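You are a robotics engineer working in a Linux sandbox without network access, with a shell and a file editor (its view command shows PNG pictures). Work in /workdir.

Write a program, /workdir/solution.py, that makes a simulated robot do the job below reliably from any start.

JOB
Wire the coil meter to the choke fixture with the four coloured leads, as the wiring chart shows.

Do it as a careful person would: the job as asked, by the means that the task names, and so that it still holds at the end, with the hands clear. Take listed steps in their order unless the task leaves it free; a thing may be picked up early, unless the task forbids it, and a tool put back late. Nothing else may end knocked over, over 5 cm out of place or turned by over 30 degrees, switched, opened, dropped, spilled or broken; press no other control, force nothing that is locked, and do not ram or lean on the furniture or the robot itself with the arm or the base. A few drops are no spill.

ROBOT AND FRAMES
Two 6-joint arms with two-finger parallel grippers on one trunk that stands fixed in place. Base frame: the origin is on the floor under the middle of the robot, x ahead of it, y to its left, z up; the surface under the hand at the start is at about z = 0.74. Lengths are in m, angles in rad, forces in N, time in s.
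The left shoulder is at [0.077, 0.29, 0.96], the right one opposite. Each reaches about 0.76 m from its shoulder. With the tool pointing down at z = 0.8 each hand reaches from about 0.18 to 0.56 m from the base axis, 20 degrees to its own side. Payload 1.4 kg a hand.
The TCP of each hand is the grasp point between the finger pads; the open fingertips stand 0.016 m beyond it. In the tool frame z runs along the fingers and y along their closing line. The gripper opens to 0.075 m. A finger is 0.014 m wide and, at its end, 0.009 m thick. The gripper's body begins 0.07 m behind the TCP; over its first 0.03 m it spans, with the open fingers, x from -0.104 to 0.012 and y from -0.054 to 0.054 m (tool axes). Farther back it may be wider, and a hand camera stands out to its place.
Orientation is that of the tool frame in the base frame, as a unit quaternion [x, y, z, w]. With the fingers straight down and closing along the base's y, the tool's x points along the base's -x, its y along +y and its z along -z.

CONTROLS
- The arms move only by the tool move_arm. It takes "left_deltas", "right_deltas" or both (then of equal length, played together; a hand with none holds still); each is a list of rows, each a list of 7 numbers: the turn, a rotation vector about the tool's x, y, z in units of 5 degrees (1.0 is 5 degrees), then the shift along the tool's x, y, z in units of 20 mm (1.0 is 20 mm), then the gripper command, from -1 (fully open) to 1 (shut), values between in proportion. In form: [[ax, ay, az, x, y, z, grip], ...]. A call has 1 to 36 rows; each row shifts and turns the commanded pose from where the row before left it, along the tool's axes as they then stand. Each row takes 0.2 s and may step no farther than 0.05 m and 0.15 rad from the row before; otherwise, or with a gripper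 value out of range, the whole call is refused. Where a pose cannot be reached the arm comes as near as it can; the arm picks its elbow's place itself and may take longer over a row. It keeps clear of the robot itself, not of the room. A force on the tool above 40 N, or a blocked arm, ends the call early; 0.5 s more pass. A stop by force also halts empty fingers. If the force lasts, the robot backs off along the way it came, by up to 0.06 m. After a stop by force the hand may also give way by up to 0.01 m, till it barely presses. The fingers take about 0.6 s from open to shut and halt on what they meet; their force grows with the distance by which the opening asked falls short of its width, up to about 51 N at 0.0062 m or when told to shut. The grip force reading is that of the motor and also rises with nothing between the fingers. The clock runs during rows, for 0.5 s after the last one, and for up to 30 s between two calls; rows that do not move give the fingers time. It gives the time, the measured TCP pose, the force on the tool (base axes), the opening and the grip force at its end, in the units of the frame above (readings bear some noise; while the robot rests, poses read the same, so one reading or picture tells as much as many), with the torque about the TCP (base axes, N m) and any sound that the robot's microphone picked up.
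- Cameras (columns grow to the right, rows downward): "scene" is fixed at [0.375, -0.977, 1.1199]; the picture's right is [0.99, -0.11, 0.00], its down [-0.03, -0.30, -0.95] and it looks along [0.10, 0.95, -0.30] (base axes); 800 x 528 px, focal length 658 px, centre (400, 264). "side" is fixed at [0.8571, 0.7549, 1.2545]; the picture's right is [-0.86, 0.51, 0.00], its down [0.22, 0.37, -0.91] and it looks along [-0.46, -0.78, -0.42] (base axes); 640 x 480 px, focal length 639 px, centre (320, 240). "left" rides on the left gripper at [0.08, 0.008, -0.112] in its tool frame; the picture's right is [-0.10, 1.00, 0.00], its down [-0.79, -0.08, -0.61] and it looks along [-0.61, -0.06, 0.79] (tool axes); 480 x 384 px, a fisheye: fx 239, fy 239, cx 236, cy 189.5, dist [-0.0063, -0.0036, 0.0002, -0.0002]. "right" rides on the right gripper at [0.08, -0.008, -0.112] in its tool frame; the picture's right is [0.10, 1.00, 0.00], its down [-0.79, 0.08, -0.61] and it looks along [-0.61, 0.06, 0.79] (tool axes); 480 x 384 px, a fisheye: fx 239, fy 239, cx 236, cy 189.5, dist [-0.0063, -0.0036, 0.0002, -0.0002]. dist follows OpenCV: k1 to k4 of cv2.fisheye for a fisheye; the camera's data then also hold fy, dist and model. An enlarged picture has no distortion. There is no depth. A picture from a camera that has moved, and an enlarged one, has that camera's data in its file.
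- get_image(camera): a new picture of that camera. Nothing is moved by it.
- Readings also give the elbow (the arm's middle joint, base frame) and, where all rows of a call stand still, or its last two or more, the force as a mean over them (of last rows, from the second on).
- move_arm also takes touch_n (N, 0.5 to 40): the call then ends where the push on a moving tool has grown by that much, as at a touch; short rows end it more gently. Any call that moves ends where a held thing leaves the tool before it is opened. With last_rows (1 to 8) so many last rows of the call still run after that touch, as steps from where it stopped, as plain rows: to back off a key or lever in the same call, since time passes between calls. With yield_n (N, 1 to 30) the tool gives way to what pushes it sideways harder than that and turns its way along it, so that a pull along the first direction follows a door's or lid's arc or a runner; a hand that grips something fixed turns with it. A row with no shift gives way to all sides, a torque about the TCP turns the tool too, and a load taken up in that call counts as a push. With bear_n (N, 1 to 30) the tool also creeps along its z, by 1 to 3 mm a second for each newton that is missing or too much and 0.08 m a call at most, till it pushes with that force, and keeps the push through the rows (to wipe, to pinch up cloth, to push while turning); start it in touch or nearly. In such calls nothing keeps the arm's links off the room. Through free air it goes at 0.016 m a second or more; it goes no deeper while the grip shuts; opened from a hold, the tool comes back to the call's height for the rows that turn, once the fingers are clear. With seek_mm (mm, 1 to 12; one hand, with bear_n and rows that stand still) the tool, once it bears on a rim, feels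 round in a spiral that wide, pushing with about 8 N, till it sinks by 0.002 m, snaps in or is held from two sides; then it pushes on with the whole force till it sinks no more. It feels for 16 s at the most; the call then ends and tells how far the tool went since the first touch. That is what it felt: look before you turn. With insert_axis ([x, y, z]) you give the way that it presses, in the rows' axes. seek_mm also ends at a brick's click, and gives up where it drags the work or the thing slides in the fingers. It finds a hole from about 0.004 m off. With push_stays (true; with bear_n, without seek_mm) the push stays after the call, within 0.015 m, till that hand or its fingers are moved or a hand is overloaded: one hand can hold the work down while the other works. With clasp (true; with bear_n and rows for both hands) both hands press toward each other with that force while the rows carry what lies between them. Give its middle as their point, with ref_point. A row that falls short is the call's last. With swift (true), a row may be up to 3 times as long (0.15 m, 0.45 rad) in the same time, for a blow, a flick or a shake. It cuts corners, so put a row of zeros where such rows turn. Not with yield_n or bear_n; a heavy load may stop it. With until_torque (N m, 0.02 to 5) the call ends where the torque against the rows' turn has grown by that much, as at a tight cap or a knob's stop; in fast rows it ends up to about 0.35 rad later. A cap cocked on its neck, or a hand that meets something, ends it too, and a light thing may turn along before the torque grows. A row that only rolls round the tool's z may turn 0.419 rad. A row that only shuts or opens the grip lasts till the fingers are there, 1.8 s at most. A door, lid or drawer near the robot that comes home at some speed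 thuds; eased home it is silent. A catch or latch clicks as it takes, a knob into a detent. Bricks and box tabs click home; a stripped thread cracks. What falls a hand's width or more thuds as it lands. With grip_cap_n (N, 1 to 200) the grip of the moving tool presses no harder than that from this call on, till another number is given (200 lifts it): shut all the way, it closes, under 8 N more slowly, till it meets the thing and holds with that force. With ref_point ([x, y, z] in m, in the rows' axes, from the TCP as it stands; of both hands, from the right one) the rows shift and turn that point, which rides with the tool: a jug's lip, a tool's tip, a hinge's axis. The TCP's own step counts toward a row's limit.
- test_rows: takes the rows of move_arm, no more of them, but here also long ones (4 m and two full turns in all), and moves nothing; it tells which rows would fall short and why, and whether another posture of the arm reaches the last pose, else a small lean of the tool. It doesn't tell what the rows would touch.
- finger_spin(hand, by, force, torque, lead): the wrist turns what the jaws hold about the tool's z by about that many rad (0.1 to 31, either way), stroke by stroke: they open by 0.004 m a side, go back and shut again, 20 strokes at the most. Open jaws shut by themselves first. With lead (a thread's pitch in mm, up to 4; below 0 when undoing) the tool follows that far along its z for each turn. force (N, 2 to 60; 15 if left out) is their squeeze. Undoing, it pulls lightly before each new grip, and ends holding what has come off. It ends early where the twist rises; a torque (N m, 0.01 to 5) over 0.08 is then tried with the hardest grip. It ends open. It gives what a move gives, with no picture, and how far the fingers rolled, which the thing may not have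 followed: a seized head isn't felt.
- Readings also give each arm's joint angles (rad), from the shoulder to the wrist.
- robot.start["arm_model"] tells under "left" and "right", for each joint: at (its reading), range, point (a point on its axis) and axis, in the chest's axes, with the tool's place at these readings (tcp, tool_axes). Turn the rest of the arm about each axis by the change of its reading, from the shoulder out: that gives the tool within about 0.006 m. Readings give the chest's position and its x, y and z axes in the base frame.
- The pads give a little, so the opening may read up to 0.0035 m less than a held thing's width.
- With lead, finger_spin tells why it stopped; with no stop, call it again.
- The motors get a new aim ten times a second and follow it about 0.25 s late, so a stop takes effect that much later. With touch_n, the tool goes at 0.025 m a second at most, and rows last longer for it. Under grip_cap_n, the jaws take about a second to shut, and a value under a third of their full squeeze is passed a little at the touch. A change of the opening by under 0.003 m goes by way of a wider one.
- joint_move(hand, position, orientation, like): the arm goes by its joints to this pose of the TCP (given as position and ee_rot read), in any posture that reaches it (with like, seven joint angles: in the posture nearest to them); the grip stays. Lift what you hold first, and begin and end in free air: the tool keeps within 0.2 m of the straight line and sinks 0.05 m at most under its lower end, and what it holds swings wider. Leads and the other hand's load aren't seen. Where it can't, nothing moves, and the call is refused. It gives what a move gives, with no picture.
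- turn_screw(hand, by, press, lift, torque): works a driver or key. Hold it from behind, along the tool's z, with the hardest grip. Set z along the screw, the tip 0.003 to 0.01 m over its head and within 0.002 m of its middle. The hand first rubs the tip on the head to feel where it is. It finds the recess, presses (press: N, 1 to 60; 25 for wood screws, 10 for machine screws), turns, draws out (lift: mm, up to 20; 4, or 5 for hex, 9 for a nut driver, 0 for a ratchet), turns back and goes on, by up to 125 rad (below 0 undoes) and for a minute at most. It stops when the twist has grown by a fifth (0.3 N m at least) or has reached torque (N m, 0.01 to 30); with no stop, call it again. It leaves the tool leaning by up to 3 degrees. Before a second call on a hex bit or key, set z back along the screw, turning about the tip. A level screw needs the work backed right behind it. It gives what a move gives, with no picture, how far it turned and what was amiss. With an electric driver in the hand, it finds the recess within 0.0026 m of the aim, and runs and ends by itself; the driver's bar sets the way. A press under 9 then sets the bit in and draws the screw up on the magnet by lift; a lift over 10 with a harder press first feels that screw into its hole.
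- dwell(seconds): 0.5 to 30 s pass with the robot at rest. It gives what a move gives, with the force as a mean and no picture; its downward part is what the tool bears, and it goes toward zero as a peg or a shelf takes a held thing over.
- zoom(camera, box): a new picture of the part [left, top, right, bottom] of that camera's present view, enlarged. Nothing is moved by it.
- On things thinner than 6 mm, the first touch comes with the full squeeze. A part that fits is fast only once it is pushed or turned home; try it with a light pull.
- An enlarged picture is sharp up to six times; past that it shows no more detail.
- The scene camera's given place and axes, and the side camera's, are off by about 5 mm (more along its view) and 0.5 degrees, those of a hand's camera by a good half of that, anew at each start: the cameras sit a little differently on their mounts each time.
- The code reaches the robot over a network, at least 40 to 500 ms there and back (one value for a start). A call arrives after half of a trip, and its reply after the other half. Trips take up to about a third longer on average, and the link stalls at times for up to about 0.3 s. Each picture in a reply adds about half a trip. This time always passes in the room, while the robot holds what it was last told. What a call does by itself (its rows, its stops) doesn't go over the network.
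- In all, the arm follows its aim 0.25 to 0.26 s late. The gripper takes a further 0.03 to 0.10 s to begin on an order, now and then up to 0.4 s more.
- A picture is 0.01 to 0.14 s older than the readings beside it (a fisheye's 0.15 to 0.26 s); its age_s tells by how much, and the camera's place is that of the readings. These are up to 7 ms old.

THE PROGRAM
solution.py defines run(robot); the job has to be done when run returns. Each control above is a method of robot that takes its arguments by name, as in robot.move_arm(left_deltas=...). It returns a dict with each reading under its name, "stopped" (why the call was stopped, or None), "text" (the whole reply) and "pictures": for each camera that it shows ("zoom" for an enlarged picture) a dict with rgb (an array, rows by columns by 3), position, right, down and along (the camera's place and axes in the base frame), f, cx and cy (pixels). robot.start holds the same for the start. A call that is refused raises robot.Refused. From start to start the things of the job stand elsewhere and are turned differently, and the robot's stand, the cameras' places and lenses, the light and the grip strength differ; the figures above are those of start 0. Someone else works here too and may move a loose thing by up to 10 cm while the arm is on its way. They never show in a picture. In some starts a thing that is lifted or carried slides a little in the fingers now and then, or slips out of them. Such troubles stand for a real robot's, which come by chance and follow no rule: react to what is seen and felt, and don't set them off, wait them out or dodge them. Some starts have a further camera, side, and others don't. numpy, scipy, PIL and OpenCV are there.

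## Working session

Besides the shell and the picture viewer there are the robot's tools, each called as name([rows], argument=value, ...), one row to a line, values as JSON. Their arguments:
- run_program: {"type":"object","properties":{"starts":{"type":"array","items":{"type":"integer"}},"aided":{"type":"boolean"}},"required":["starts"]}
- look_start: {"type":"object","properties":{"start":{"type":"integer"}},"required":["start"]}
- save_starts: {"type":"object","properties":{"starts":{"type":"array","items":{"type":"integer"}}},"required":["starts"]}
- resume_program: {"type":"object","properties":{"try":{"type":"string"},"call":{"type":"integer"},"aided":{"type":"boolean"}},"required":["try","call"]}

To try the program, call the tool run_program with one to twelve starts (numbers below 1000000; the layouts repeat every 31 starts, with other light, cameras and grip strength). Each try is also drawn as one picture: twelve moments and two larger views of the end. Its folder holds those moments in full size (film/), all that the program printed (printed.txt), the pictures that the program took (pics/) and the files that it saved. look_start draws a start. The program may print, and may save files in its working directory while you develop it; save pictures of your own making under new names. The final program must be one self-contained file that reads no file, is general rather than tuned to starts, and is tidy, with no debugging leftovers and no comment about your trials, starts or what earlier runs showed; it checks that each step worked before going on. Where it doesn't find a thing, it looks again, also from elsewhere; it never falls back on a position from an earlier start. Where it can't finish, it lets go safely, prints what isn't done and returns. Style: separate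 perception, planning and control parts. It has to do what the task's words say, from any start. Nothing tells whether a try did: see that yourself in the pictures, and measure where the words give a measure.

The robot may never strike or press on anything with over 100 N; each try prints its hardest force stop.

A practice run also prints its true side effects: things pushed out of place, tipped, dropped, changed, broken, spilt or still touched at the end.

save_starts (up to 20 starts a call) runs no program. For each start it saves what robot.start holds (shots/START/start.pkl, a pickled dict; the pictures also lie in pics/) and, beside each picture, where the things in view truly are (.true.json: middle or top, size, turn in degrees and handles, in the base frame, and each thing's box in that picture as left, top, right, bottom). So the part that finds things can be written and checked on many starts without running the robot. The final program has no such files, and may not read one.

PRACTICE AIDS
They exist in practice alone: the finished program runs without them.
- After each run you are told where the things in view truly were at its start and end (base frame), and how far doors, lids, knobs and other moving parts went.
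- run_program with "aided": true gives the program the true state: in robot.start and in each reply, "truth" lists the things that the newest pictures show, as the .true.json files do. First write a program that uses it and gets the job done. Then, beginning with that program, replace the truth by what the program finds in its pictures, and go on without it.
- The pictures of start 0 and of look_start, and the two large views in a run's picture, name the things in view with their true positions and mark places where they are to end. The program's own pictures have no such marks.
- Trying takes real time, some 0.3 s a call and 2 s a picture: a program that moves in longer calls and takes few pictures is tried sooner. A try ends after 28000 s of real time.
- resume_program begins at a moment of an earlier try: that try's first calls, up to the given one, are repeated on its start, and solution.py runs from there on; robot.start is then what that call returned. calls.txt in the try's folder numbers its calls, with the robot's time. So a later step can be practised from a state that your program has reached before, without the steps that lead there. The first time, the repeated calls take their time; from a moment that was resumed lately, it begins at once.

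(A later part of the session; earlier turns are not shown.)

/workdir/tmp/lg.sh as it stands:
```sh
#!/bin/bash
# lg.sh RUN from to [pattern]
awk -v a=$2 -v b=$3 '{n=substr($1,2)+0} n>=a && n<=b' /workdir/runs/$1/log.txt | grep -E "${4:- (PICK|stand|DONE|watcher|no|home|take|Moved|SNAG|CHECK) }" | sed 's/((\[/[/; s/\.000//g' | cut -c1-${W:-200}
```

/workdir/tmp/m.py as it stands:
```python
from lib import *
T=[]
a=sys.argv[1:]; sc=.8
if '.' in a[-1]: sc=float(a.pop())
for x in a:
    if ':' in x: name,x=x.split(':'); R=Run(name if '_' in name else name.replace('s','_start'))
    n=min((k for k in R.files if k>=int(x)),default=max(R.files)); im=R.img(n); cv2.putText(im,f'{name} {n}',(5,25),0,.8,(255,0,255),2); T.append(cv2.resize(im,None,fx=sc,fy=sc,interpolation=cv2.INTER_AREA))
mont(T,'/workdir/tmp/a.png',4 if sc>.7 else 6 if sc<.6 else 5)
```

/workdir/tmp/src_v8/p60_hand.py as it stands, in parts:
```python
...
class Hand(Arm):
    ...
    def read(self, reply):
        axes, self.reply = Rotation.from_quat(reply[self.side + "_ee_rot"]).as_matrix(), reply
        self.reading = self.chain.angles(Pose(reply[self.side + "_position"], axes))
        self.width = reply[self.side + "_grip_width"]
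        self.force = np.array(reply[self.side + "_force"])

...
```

```bash
cd /workdir/tmp; python m.py 031s76:300 301 341 342 345 349 353 359 0.8 2>&1 | tail -2; W=200 ./lg.sh 031_start76 697 786 " (PICK|DONE|stand|home|play|CHECK) " | cut -c1-170
```

```text
#697 1052s play left 5 [0.449 0.201 0.831] strain 5.4 F (3.2 -0.300 -0.400) w 0.026 
#697 1052s DONE red meter 0.067 [0.473 0.197 0.800] -134.0 3) ([0.536 -0.120 0.786] 176.0 0))
#698 1056s play right 16 [0.232 -0.497 0.988] strain 5.1 F (-1.100 2.4 -1.800) w 0.026 
#699 1058s play left 8 [0.350 0.150 0.922] strain 2.4 F (1.300 -1.300 0.300) w 0.026 
#700 1058s CHECK red meter 0.418 [0.473 0.197 0.800] -134.0 2) ([0.536 -0.120 0.786] 176.0 0))
#700 1058s CHECK yellow meter 0.150 [0.524 -0.086 0.787] -119.0 0) ([0.468 0.162 0.801] -132.0 1))
#700 1058s CHECK blue meter 7.2 [0.560 -0.188 0.786] -131.0 0) ([0.460 0.089 0.807] -91.0 4))
#700 1058s CHECK green meter 0.271 [0.573 -0.222 0.786] -64.0 1) ([0.455 0.054 0.800] 57.0 0))
#701 1062s play left 14 [0.226 0.496 0.993] strain 4.3 F (-0.100 -1.100 -0.200) w 0.026 
#702 1067s play right 20 [0.364 0.070 0.926] strain 9.8 F (0.300 -1 -0.700) w 0.026 
#703 1067s CHECK blue meter None [0.560 -0.188 0.786] -131.0 0) ([0.460 0.089 0.807] -91.0 4))
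#704 1072s play right 20 [0.229 -0.498 0.987] strain 3.4 F (0.800 -0.700 -1) w 0.026 
#705 1076s play left 15 [0.352 0.090 0.922] strain 3.7 F (0.200 -1.200 0.300) w 0.026 
#706 1076s CHECK blue meter 7.0 [0.560 -0.188 0.786] -131.0 0) ([0.460 0.089 0.807] -91.0 4))
#707 1080s play left 15 [0.226 0.497 0.990] strain 2.4 F (0.400 -0.300 -0.400) w 0.026 
#708 1085s play right 20 [0.390 0.027 0.928] strain 6.9 F (0.300 -0.900 0.800) w 0.026 
#709 1085s CHECK blue meter 6.1 [0.560 -0.188 0.786] -131.0 0) ([0.460 0.089 0.807] -91.0 4))
#710 1090s play right 20 [0.229 -0.500 0.989] strain 2.6 F (-0.900 0.800 -1) w 0.026 
#711 1094s play left 17 [0.372 0.201 0.924] strain 3.0 F (1 0.100 -0.100) w 0.026 
#712 1094s CHECK blue meter 7.9 [0.560 -0.188 0.786] -131.0 0) ([0.460 0.089 0.807] -91.0 4))
#713 1099s play left 17 [0.229 0.498 0.989] strain 2.1 F (-0.300 -1.900 -0.300) w 0.026 
#714 1104s play right 22 [0.350 0.129 0.926] strain 5.2 F (-0.700 -1.200 -0.500) w 0.026 
#715 1104s CHECK blue meter 7.5 [0.560 -0.188 0.786] -131.0 0) ([0.460 0.089 0.807] -91.0 4))
#716 1108s play right 11 [0.429 -0.171 0.902] strain 7.6 F (0.900 0.600 0.300) w 0.026 
#717 1108s CHECK red fixture -0.448 [0.473 0.197 0.800] -134.0 2) ([0.536 -0.120 0.786] 176.0 0))
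#717 1108s CHECK yellow fixture -0.054 [0.524 -0.086 0.787] -119.0 0) ([0.468 0.162 0.801] -132.0 1))
#717 1108s CHECK blue fixture -0.419 [0.560 -0.188 0.786] -131.0 0) ([0.460 0.089 0.807] -91.0 4))
#717 1108s CHECK green fixture -0.426 [0.573 -0.222 0.786] -64.0 1) ([0.455 0.054 0.800] 57.0 0))
#718 1112s play right 14 [0.228 -0.498 0.989] strain 1.462 F (0.300 0.400 -2.1) w 0.026 
#719 1117s play left 19 [0.429 0.098 0.837] strain 3.5 F (-0.100 0.400 1.600) w 0.026 
#720 1117s home blue meter 4.0 [24.6 -1.0 -26.6] [0.560 -0.188 0.786] -131.0 0) ([0.460 0.089 0.807] -91.0 4))
#721 1121s play left 13 [0.456 0.092 0.824] strain 6.5 F (-3.6 0.600 3.0) w 0.026 
#722 1121s home blue meter 9.5 [3.8 -1.5 -7.2] [0.560 -0.188 0.786] -131.0 0) ([0.463 0.088 0.806] -95.0 12))
#723 1123s play left 3 [0.461 0.091 0.820] strain 1.434 F (-2.7 2.3 3.9) w 0.026 
#724 1123s home blue meter 9.3 [0.840 0.155 -1.217] [0.560 -0.188 0.786] -131.0 0) ([0.464 0.087 0.806] -95.0 14))
#725 1125s play left 1 [0.466 0.090 0.821] strain 4.9 F (-0.500 0.500 0.400) w 0.012 (stops so far: 1, the hardest at 40 N stopped in row 1 (left hand): the force on the 
#726 1131s play left 25 [0.467 0.090 0.819] strain 8.0 F (-2.0 1.400 3.9) w 0.012 (stops so far: 1, the hardest at 40 N)
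#727 1132s play left 1 [0.467 0.092 0.818] strain 6.7 F (-2.5 0.500 1.900) w 0.026 (stops so far: 1, the hardest at 40 N)
#728 1132s home blue meter 10.1 [-4.0 3.8 2.9] [0.560 -0.188 0.786] -130.0 0) ([0.466 0.088 0.806] -59.0 17))
#729 1134s play left 3 [0.463 0.091 0.821] strain 2.8 F (0.800 0.500 1.400) w 0.026 (stops so far: 1, the hardest at 40 N)
#730 1134s home blue meter 7.3 [-1.8 3.7 -0.6] [0.560 -0.188 0.786] -130.0 0) ([0.465 0.088 0.806] -58.0 14))
#731 1135s play left 2 [0.462 0.090 0.821] strain 2.8 F (-1.100 1.100 1.600) w 0.026 (stops so far: 1, the hardest at 40 N)
#732 1135s home blue meter 6.8 [-1.3 2.6 -0.7] [0.560 -0.188 0.786] -130.0 0) ([0.465 0.088 0.806] -57.0 14))
#733 1137s play left 2 [0.461 0.089 0.822] strain 2.1 F (1.600 0.100 1.200) w 0.026 (stops so far: 1, the hardest at 40 N)
#734 1137s home blue meter 7.4 [-0.4 1.3 -1.6] [0.560 -0.188 0.786] -130.0 0) ([0.464 0.088 0.806] -57.0 14))
#735 1139s play left 1 [0.461 0.090 0.821] strain 0.369 F (-0.800 1.900 3.2) w 0.012 (stops so far: 1, the hardest at 40 N)
#736 1146s play left 30 [0.461 0.089 0.820] strain 6.3 F (-0.900 2.1 5.2) w 0.012 (stops so far: 1, the hardest at 40 N)
#737 1147s play left 1 [0.459 0.092 0.816] strain 3.7 F (-1.200 1.500 2.2) w 0.026 (stops so far: 1, the hardest at 40 N)
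#739 1149s play left 5 [0.427 0.097 0.827] strain 6.4 F (2.0 -1.800 0.200) w 0.026 (stops so far: 1, the hardest at 40 N)
#739 1149s DONE blue meter None [0.560 -0.188 0.786] -130.0 0) ([0.463 0.088 0.806] -45.0 9))
#740 1151s play left 8 [0.347 0.148 0.924] strain 2.4 F (0.900 -0.900 0.800) w 0.026 (stops so far: 1, the hardest at 40 N)
#741 1151s CHECK red meter 0.347 [0.473 0.197 0.800] -134.0 1) ([0.536 -0.120 0.786] 177.0 0))
#741 1151s CHECK yellow meter 0.107 [0.524 -0.086 0.787] -118.0 0) ([0.468 0.162 0.801] -133.0 1))
#741 1151s CHECK blue meter 6.2 [0.560 -0.188 0.786] -130.0 0) ([0.459 0.090 0.807] -49.0 2))
#741 1151s CHECK green meter 0.092 [0.573 -0.222 0.786] -64.0 1) ([0.455 0.054 0.800] 54.0 1))
#742 1156s play left 14 [0.224 0.496 0.989] strain 5.0 F (-0.800 -0.200 -0.300) w 0.026 (stops so far: 1, the hardest at 40 N)
#743 1160s play right 21 [0.362 0.071 0.921] strain 7.7 F (-2.3 -3.5 -0.700) w 0.026 (stops so far: 1, the hardest at 40 N)
#744 1160s CHECK blue meter 5.8 [0.560 -0.188 0.786] -130.0 0) ([0.459 0.090 0.807] -49.0 2))
#745 1166s play right 20 [0.232 -0.498 0.989] strain 5.0 F (1.200 -0.200 1) w 0.026 (stops so far: 1, the hardest at 40 N)
#746 1169s play left 15 [0.354 0.090 0.922] strain 5.1 F (0.300 0.100 0.600) w 0.026 (stops so far: 1, the hardest at 40 N)
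#747 1169s CHECK blue meter 5.7 [0.560 -0.188 0.786] -130.0 0) ([0.459 0.090 0.807] -49.0 2))
#748 1174s play left 15 [0.225 0.498 0.990] strain 2.6 F (0.100 0.300 -0.100) w 0.026 (stops so far: 1, the hardest at 40 N)
#749 1179s play right 20 [0.394 0.021 0.920] strain 10.3 F (0.300 0.700 -0.200) w 0.026 (stops so far: 1, the hardest at 40 N)
#750 1179s CHECK blue meter 5.5 [0.560 -0.188 0.786] -130.0 0) ([0.459 0.090 0.807] -49.0 2))
#751 1184s play right 20 [0.230 -0.496 0.993] strain 5.0 F (0.900 -0.500 0.200) w 0.026 (stops so far: 1, the hardest at 40 N)
#752 1188s play left 17 [0.372 0.198 0.924] strain 2.3 F (1 0.400 -0.600) w 0.026 (stops so far: 1, the hardest at 40 N)
#753 1188s CHECK blue meter 6.5 [0.560 -0.188 0.786] -130.0 0) ([0.459 0.090 0.807] -49.0 2))
#754 1193s play left 17 [0.226 0.499 0.988] strain 2.2 F (0 -1 -1.200) w 0.026 (stops so far: 1, the hardest at 40 N)
#755 1198s play right 22 [0.355 0.127 0.924] strain 9.4 F (-0.400 -1.400 0.500) w 0.026 (stops so far: 1, the hardest at 40 N)
#756 1198s CHECK blue meter 5.9 [0.560 -0.188 0.786] -130.0 0) ([0.459 0.090 0.807] -49.0 2))
#757 1202s play right 11 [0.434 -0.171 0.903] strain 5.4 F (2.2 0.300 -0.900) w 0.026 (stops so far: 1, the hardest at 40 N)
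#758 1202s CHECK red fixture -0.532 [0.473 0.197 0.800] -134.0 1) ([0.536 -0.120 0.786] 177.0 0))
#758 1202s CHECK yellow fixture -0.087 [0.524 -0.086 0.787] -118.0 0) ([0.468 0.162 0.801] -133.0 1))
#758 1202s CHECK blue fixture -0.431 [0.560 -0.188 0.786] -130.0 0) ([0.459 0.090 0.807] -49.0 2))
#758 1202s CHECK green fixture -0.430 [0.573 -0.222 0.786] -64.0 1) ([0.455 0.054 0.800] 54.0 1))
#759 1206s play right 14 [0.228 -0.494 0.989] strain 5.0 F (-0.700 0.800 -0.800) w 0.026 (stops so far: 1, the hardest at 40 N)
#760 1211s play left 19 [0.430 0.097 0.836] strain 4.4 F (-0.800 -0.500 0.600) w 0.026 (stops so far: 1, the hardest at 40 N)
#761 1211s home blue meter 4.0 [24.2 -2.3 -25.7] [0.560 -0.188 0.786] -130.0 0) ([0.459 0.090 0.807] -49.0 2))
#762 1215s play left 13 [0.457 0.094 0.819] strain 5.1 F (-1.100 0.700 1) w 0.026 (stops so far: 1, the hardest at 40 N)
#763 1215s home blue meter 7.3 [5.2 0.3 -1.9] [0.560 -0.188 0.786] -130.0 0) ([0.461 0.088 0.806] -50.0 5))
#764 1216s play left 2 [0.460 0.093 0.818] strain 2.9 F (-2.8 1.100 1.500) w 0.026 (stops so far: 1, the hardest at 40 N)
#765 1216s home blue meter 7.7 [3.1 0.6 0.2] [0.560 -0.188 0.786] -130.0 0) ([0.462 0.088 0.806] -50.0 7))
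#766 1218s play left 1 [0.460 0.092 0.819] strain 1.081 F (-1 0.400 2.3) w 0.011 (stops so far: 1, the hardest at 40 N)
#767 1224s play left 25 [0.460 0.091 0.816] strain 5.4 F (-2.5 1.100 5.2) w 0.011 (stops so far: 1, the hardest at 40 N)
#768 1229s play left 1 [0.460 0.093 0.816] strain 5.0 F (-2.2 1.700 2.8) w 0.026 (stops so far: 1, the hardest at 40 N)
#769 1229s home blue meter 6.0 [3.2 2.1 2.7] [0.560 -0.188 0.786] -130.0 0) ([0.462 0.089 0.804] -48.0 6))
#770 1231s play left 3 [0.461 0.092 0.816] strain 3.6 F (-1.900 0.900 0.700) w 0.026 (stops so far: 1, the hardest at 40 N)
#771 1231s home blue meter 6.1 [2.7 1.8 2.8] [0.560 -0.188 0.786] -130.0 0) ([0.462 0.089 0.804] -48.0 6))
#772 1233s play left 2 [0.461 0.091 0.818] strain 2.1 F (-0.500 0.600 0.900) w 0.026 (stops so far: 1, the hardest at 40 N)
#773 1233s home blue meter 6.2 [1.6 1.3 1.3] [0.560 -0.188 0.786] -130.0 0) ([0.462 0.089 0.804] -48.0 6))
#774 1234s play left 1 [0.461 0.090 0.819] strain 0.986 F (-0.800 1.400 -1.100) w 0.011 (stops so far: 1, the hardest at 40 N)
#775 1241s play left 30 [0.461 0.090 0.814] strain 1.607 F (-2.0 1.200 1.800) w 0.011 (heard: snap stops so far: 1, the hardest at 40 N)
#776 1242s play left 1 [0.460 0.092 0.814] strain 2.6 F (-2.0 2.2 1.700) w 0.026 (stops so far: 1, the hardest at 40 N)
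#778 1244s play left 5 [0.434 0.097 0.832] strain 9.3 F (0.700 -0.100 0) w 0.026 (stops so far: 1, the hardest at 40 N)
#778 1244s DONE blue meter 1.144 [0.560 -0.188 0.786] -130.0 0) ([0.461 0.090 0.800] -51.0 5))
#779 1246s play left 8 [0.348 0.147 0.924] strain 2.7 F (1.400 0 0.300) w 0.026 (stops so far: 1, the hardest at 40 N)
#780 1246s CHECK red meter 0.302 [0.473 0.197 0.800] -134.0 1) ([0.536 -0.120 0.786] 177.0 0))
#780 1246s CHECK yellow meter 0.191 [0.524 -0.086 0.787] -118.0 0) ([0.468 0.162 0.801] -133.0 0))
#780 1246s CHECK blue meter 2.1 [0.560 -0.188 0.786] -130.0 0) ([0.460 0.090 0.800] -49.0 1))
#780 1246s CHECK green meter -0.016 [0.573 -0.222 0.786] -64.0 1) ([0.455 0.054 0.800] 53.0 2))
#781 1251s play left 14 [0.227 0.500 0.990] strain 0.978 F (-0.600 -0.800 0) w 0.026 (stops so far: 1, the hardest at 40 N)
#782 1256s play right 20 [0.365 0.071 0.925] strain 10.4 F (2.1 3.5 0.200) w 0.026 (stops so far: 1, the hardest at 40 N)
#783 1256s CHECK blue meter 0.411 [0.560 -0.188 0.786] -130.0 0) ([0.460 0.090 0.800] -49.0 1))
#784 1259s play right 10 [0.437 -0.171 0.907] strain 3.1 F (-0.500 0.100 0.200) w 0.026 (stops so far: 1, the hardest at 40 N)
#785 1259s CHECK red fixture -0.451 [0.473 0.197 0.800] -134.0 1) ([0.536 -0.120 0.786] 177.0 0))
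#785 1259s CHECK yellow fixture -0.067 [0.524 -0.086 0.787] -118.0 0) ([0.468 0.162 0.801] -133.0 0))
#785 1259s CHECK blue fixture -0.375 [0.560 -0.188 0.786] -130.0 0) ([0.460 0.090 0.800] -49.0 1))
#785 1259s CHECK green fixture -0.508 [0.573 -0.222 0.786] -64.0 1) ([0.455 0.054 0.800] 53.0 2))
#786 1263s play right 14 [0.227 -0.494 0.989] strain 4.8 F (0.700 0.800 -0.300) w 0.026 (stops so far: 1, the hardest at 40 N)
```

View /workdir/tmp/a.png

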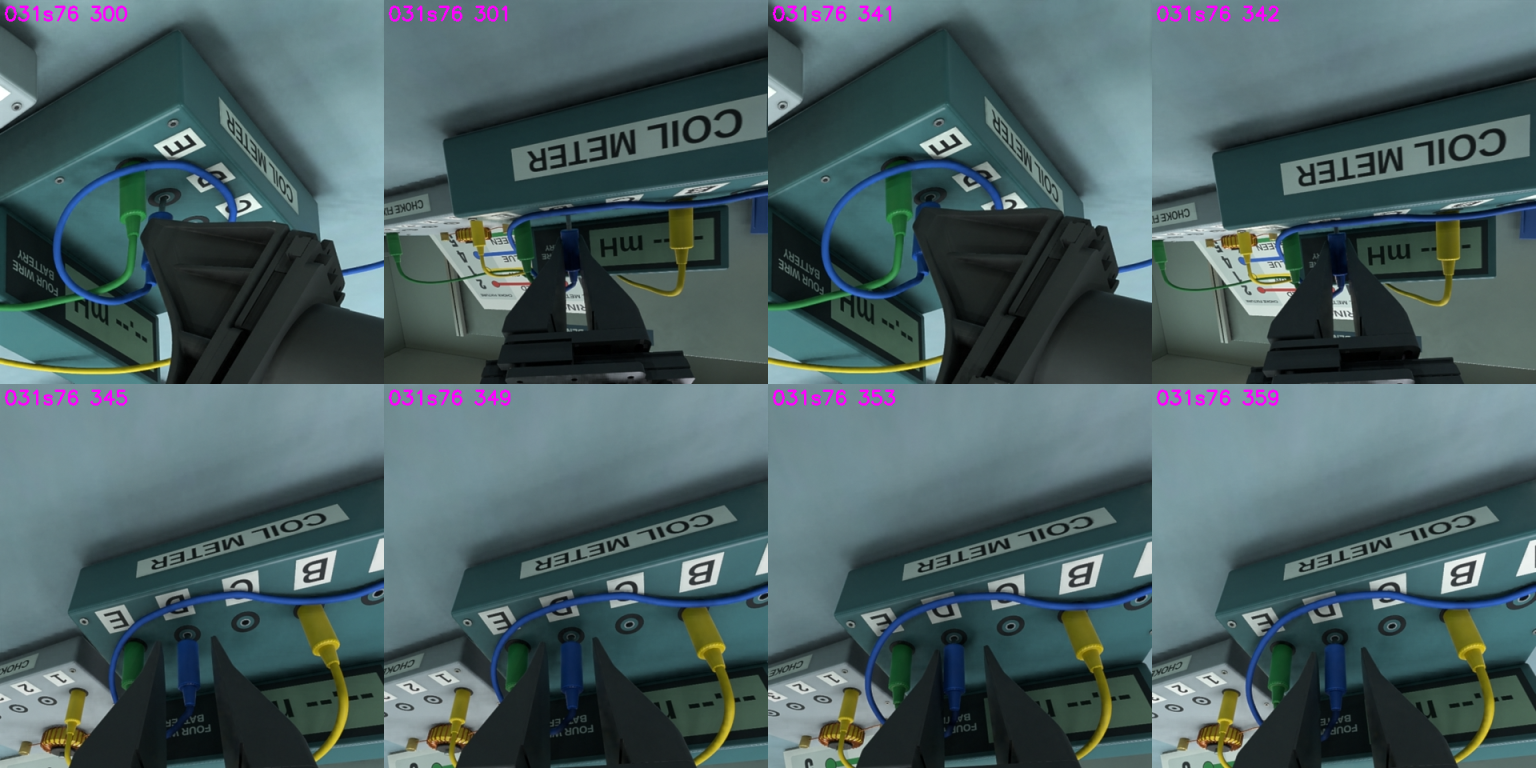

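```bash
cd /workdir; cat > tmp/mv.py <<'EOF'
import glob,re,sys,numpy as np
for d in sorted(glob.glob('/workdir/runs/'+sys.argv[1])):
    try: L=open(d+'/log.txt').read().split('\n')
    except: continue
    first={};last={}
    for l in L:
        m=re.match(r'#(\d+) \S+ observe (\w+) (\w+) .*\[([^\]]*)\]$',l)
        if m:
            v=np.array(m[4].split(),float)
            if int(m[1])<28: first[m[3]]=v
            last[m[3]]=v
    n=sum(' DRAW ' in l for l in L); sn=sum(' SNAG ' in l for l in L)
    if n and len(first)==2: print(d[-14:],'lay',int(d.split('start')[1])%31,'draws',n,'snags',sn,' '.join(f'{k} {np.linalg.norm((last[k]-first[k])[:2])*100:.1f}cm {np.degrees((last[k]-first[k])[2]):.0f}deg' for k in first))
EOF
python tmp/mv.py '0[23]*'
```

```text
uns/020_start1 lay 1 draws 1 snags 0 meter 4.7cm 29deg fixture 0.0cm 0deg
ns/020_start14 lay 14 draws 2 snags 0 meter 0.1cm 0deg fixture 0.5cm -4deg
ns/020_start15 lay 15 draws 1 snags 0 meter 0.4cm -0deg fixture 0.0cm 0deg
ns/020_start20 lay 20 draws 2 snags 0 meter 5.6cm 36deg fixture 5.5cm -37deg
ns/020_start29 lay 29 draws 1 snags 0 meter 0.0cm 0deg fixture 0.0cm -1deg
uns/020_start3 lay 3 draws 1 snags 0 meter 0.0cm 0deg fixture 0.0cm 0deg
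uns/020_start9 lay 9 draws 1 snags 0 meter 0.0cm 0deg fixture 4.1cm -25deg
uns/021_start1 lay 1 draws 1 snags 0 meter 0.1cm -0deg fixture 0.0cm 0deg
ns/021_start14 lay 14 draws 2 snags 0 meter 0.1cm -0deg fixture 0.0cm 0deg
ns/021_start15 lay 15 draws 1 snags 0 meter 0.4cm -4deg fixture 0.0cm 0deg
ns/021_start20 lay 20 draws 2 snags 0 meter 0.8cm 4deg fixture 0.0cm 0deg
ns/021_start29 lay 29 draws 1 snags 0 meter 0.0cm 0deg fixture 0.1cm 0deg
uns/021_start3 lay 3 draws 1 snags 0 meter 0.1cm -0deg fixture 0.0cm 0deg
uns/021_start9 lay 9 draws 1 snags 1 meter 0.0cm 0deg fixture 0.1cm -0deg
uns/022_start1 lay 1 draws 1 snags 1 meter 2.3cm 15deg fixture 0.0cm 0deg
ns/022_start14 lay 14 draws 1 snags 0 meter 0.0cm 0deg fixture 0.0cm 0deg
ns/022_start15 lay 15 draws 1 snags 0 meter 0.3cm -0deg fixture 0.0cm 0deg
ns/022_start20 lay 20 draws 2 snags 0 meter 0.2cm 0deg fixture 3.0cm -21deg
ns/022_start24 lay 24 draws 2 snags 0 meter 0.0cm 0deg fixture 14.3cm 13deg
ns/022_start29 lay 29 draws 1 snags 0 meter 0.0cm 0deg fixture 0.1cm 0deg
uns/022_start3 lay 3 draws 1 snags 0 meter 0.1cm -0deg fixture 0.0cm 0deg
uns/022_start7 lay 7 draws 1 snags 0 meter 0.1cm 0deg fixture 0.0cm 0deg
uns/022_start9 lay 9 draws 1 snags 0 meter 0.0cm 0deg fixture 0.5cm -2deg
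uns/023_start1 lay 1 draws 1 snags 0 meter 6.5cm 42deg fixture 0.1cm -0deg
ns/023_start14 lay 14 draws 3 snags 0 meter 0.4cm -0deg fixture 0.1cm -0deg
ns/023_start18 lay 18 draws 1 snags 0 meter 2.4cm 16deg fixture 0.3cm 0deg
ns/023_start20 lay 20 draws 3 snags 1 meter 4.1cm 30deg fixture 4.6cm -32deg
ns/023_start24 lay 24 draws 7 snags 5 meter 1.1cm -0deg fixture 9.5cm -6deg
uns/023_start3 lay 3 draws 1 snags 0 meter 0.1cm 0deg fixture 0.0cm -0deg
uns/023_start4 lay 4 draws 1 snags 0 meter 0.4cm -0deg fixture 3.3cm -21deg
uns/023_start5 lay 5 draws 1 snags 0 meter 0.1cm 0deg fixture 3.7cm -24deg
uns/024_start1 lay 1 draws 1 snags 0 meter 0.2cm 0deg fixture 0.1cm -0deg
ns/024_start14 lay 14 draws 3 snags 0 meter 1.6cm -1deg fixture 0.4cm 1deg
ns/024_start18 lay 18 draws 1 snags 0 meter 0.1cm -0deg fixture 0.2cm 0deg
ns/024_start20 lay 20 draws 3 snags 0 meter 2.0cm -6deg fixture 0.2cm -2deg
ns/024_start24 lay 24 draws 3 snags 0 meter 1.0cm -0deg fixture 1.3cm -1deg
uns/024_start4 lay 4 draws 1 snags 0 meter 0.3cm -0deg fixture 2.3cm -15deg
uns/024_start5 lay 5 draws 1 snags 0 meter 0.2cm 0deg fixture 0.3cm 1deg
ns/025_start14 lay 14 draws 4 snags 1 meter 2.1cm -10deg fixture 0.1cm -0deg
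ns/025_start24 lay 24 draws 3 snags 0 meter 0.7cm 0deg fixture 0.6cm -1deg
uns/025_start3 lay 3 draws 3 snags 3 meter 0.2cm 0deg fixture 0.3cm 0deg
ns/026_start32 lay 1 draws 2 snags 1 meter 3.8cm 18deg fixture 0.4cm -0deg
ns/026_start34 lay 3 draws 1 snags 0 meter 0.2cm 0deg fixture 0.1cm 0deg
ns/026_start40 lay 9 draws 1 snags 0 meter 1.1cm -2deg fixture 0.6cm -1deg
ns/026_start45 lay 14 draws 4 snags 0 meter 2.1cm -9deg fixture 0.1cm 0deg
ns/026_start51 lay 20 draws 4 snags 1 meter 3.0cm -10deg fixture 0.6cm -0deg
ns/026_start55 lay 24 draws 3 snags 0 meter 0.4cm -0deg fixture 0.8cm 1deg
ns/028_start51 lay 20 draws 3 snags 1 meter 0.7cm 0deg fixture 0.9cm 4deg
ns/029_start57 lay 26 draws 20 snags 0 meter 0.8cm -0deg fixture 0.3cm -0deg
ns/029_start59 lay 28 draws 3 snags 2 meter 0.1cm -1deg fixture 0.4cm 0deg
ns/031_start76 lay 14 draws 4 snags 2 meter 1.3cm -7deg fixture 7.1cm 21deg
```

```bash
cd /workdir; sed -n 1,60p src/p20_panels.py; cat src/p45_estimate.py
```

```text
# ======================================================================
# Perception: letters and digits
# ======================================================================

def glyph_shape(ink):
    blurred = cv2.GaussianBlur(np.asarray(ink, np.float32), (0, 0), 0.6).ravel()
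    return unit(blurred - blurred.mean())


def font(*rows):
    return {name: glyph_shape([[".+#".index(c) for c in row.split()[i]] for row in rows])
            for i, name in enumerate("ABCDE12345")}


LABEL_FONT = font(
    "...##... ######.. ..+###+. #####+.. #######+ ..+##... .+####+. .+####+. ....##+. .######.",
    "..+##+.. #######. .######+ #######. #######+ +####... +######+ +######+ ...+##+. +##+++#.",
    "..####.. ##...+#+ +#+...## ##...##+ ##...... #+.##... ##+..+## +#+..### ...###+. +#+.....",
    "..#++#.. ##...+#+ ##...... ##....## ##...... ...##... .....+## .....+#+ ..##+#+. +#+.....",
    "..#+.#.. ##+++##. ##...... ##....## ##++.++. ...##... .....##+ ...+###. .+#.+#+. +######.",
    ".+#..#+. ######+. ##...... ##....## #######. ...##... ....###. ...+###. .+#.+#+. ###++###",
    ".##++##. ##...+#+ ##...... ##....## ##+++++. ...##... ..+##+.. .....##+ ##..+#+. .....+##",
    ".######. ##....## ##....++ ##....## ##...... ...##... .+##.... .+....## ######## ......##",
    "+#+..+#+ ##....## +##...## ##...##+ ##...... ...##... +##..... ##+..+## ++++###+ ##+..+##",
    "##....## #######+ .######. #######. ######## +++####+ ######## +######+ .....#+. +######+",
    "##....## ######+. ..+###.. #####+.. ######## ######## ######## ..####+. .....#+. .+####..")
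CHART_FONT = font(
    ".+####+. +#####+. .+####+. +#####+. +######+ ...+#### .+####+. .+####+. ...####. +######+",
    ".+####+. #######+ +######+ +######+ +######+ +####### +######+ +######+ ..#####. +######+",
    ".######. ###..##+ ###..### +##..### +###.... ######## ###+.### ###..### ..#####. +##.....",
    ".##+###. ###..##+ ###..### +##..### +###.... ...##### ###..### +++..### .+##+##. +#####+.",
    ".##++##. #######. ###..... +##..### +####++. ...##### ....+##+ ...+###+ .##++##. +######+",
    ".##++##. #######. ###..... +##..### +######+ ...##### ....###. ...####. .##.+##. +##..###",
    "+##+.##+ ###..##+ ###..... +##..### +###+... ...##### ..+###.. .....### +##.+##. .....###",
    "+###+##+ ###..### ###..### +##..### +###.... ...##### .+###... ###..### ###+###+ ###..###",
    "+######+ ###..##+ ###..### +##+.### +###.... ...##### .###.... ###..### ######## ###.+###",
    "###..### #######+ +######+ +######+ +######+ ...##### ######## +######+ ....###. +######+",
    "+#+..+## +#####+. .+####+. +#####+. +######+ ...##### ######## .+####+. ....+##. .+####+.")


def read_glyph(patch, shapes, names):
    """Likeness, from -1 to 1, of the dark mark amid a light upright patch to each name."""
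    dark, light = np.percentile(patch, [3, 85])
    ink = np.clip((light - patch) / max(light - dark, 1.0), 0, 1).astype(np.float32)
    count, _, stats, middles = cv2.connectedComponentsWithStats(np.uint8(ink > 0.45))
    if count < 2 or dark > 0.8 * light:
        return np.zeros(len(names))
    off_centre = np.linalg.norm(middles[1:] / patch.shape[::-1] - 0.5, axis=1)
    left, top, width, height, _ = stats[1 + np.argmax(stats[1:, 4] * np.exp(-12 * off_centre ** 2))]
    mark = cv2.resize(ink[top:top + height, left:left + width], (8, 11),
                      interpolation=cv2.INTER_AREA)
    return np.array([glyph_shape(mark) @ shapes[name] for name in names])


# ======================================================================
# Perception: the meter and the fixture
# ======================================================================



# ======================================================================
# Perception: where the hands and the boxes truly are
# ======================================================================

class Estimate:
    """A Kalman filter for the offset in each joint's reading and for the place of each box.

    The boxes stand level and at known heights, so every sighting of one also tells how the
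    hand that saw it is truly placed.
    """

    SLOTS = {"left": np.arange(0, 6), "right": np.arange(6, 12),
             METER: np.arange(12, 15), FIXTURE: np.arange(15, 18)}

    def __init__(self):
        self.state, self.doubt, self.found = np.zeros(18), np.eye(18), set()

    def add_arm(self, side, chain, reading):
        shift = chain.jacobian(reading, chain.pose(reading).p)[:3]
        self.doubt[np.ix_(*[self.SLOTS[side]] * 2)] = np.linalg.inv(
            np.eye(6) / 0.05 ** 2 + shift.T @ shift / 0.008 ** 2)

    def loosen(self):
        """Trust earlier sightings less, as of a box that has stood tilted on a lead."""
        self.doubt += 0.01 ** 2 * np.eye(18)

    def offsets(self, side):
        return self.state[self.SLOTS[side]]

    def box(self, kind):
        x, y, yaw = self.state[self.SLOTS[kind]]
        return Pose([x, y, kind.top], rotation(yaw * UP))

    def observe(self, side, chain, reading, kind, sighting):
        """Take in a sighting, given in the tool frame; False if it cannot be true."""
        arm, box = self.SLOTS[side], self.SLOTS[kind]
        for moved in (False, True)[kind not in self.found:]:
            prior, doubt = self.state.copy(), self.doubt.copy()
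            doubt[arm, arm] += 0.001 ** 2
            doubt[box, box] += np.array([0.0004, 0.0004, 0.003]) ** 2
            if moved:
                seen = chain.pose(reading + prior[arm]) @ sighting.pose
                prior[box] = *seen.p[:2], heading(seen.R[:, 0])
                doubt[box], doubt[:, box] = 0, 0
                doubt[box, box] = 1
            state = prior
            for _ in range(3):
                seen = chain.pose(reading + state[arm]) @ sighting.pose
                x, y, yaw = state[box]
                miss = np.r_[[x, y, kind.top] - seen.p, rotation_vector(rotation(yaw * UP) @ seen.R.T)]
                slopes = np.zeros((6, 18))
                slopes[:, arm] = chain.jacobian(reading + state[arm], seen.p)
                slopes[[0, 1, 5], box] = -1
                axes = np.kron(np.eye(2), seen.R)
                noise = (9 * axes @ sighting.doubt @ axes.T + np.diag([0.0007] * 3 + [0.004] * 3) ** 2
                         + 0.002 ** 2 * slopes[:, arm] @ slopes[:, arm].T)
                surprise = miss + slopes @ (state - prior)
                weight = np.linalg.inv(slopes @ doubt @ slopes.T + noise)
                gain = doubt @ slopes.T @ weight
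                state = prior + gain @ surprise
            note("observe", side, kind.name, moved, sighting.met, miss * 1e3, surprise @ weight @ surprise, state[arm] * 57.3, state[box])  # DEV
            if surprise @ weight @ surprise < 35:
                self.state, self.doubt = state, doubt - gain @ slopes @ doubt
                self.found.add(kind)
                return True
        return False
```

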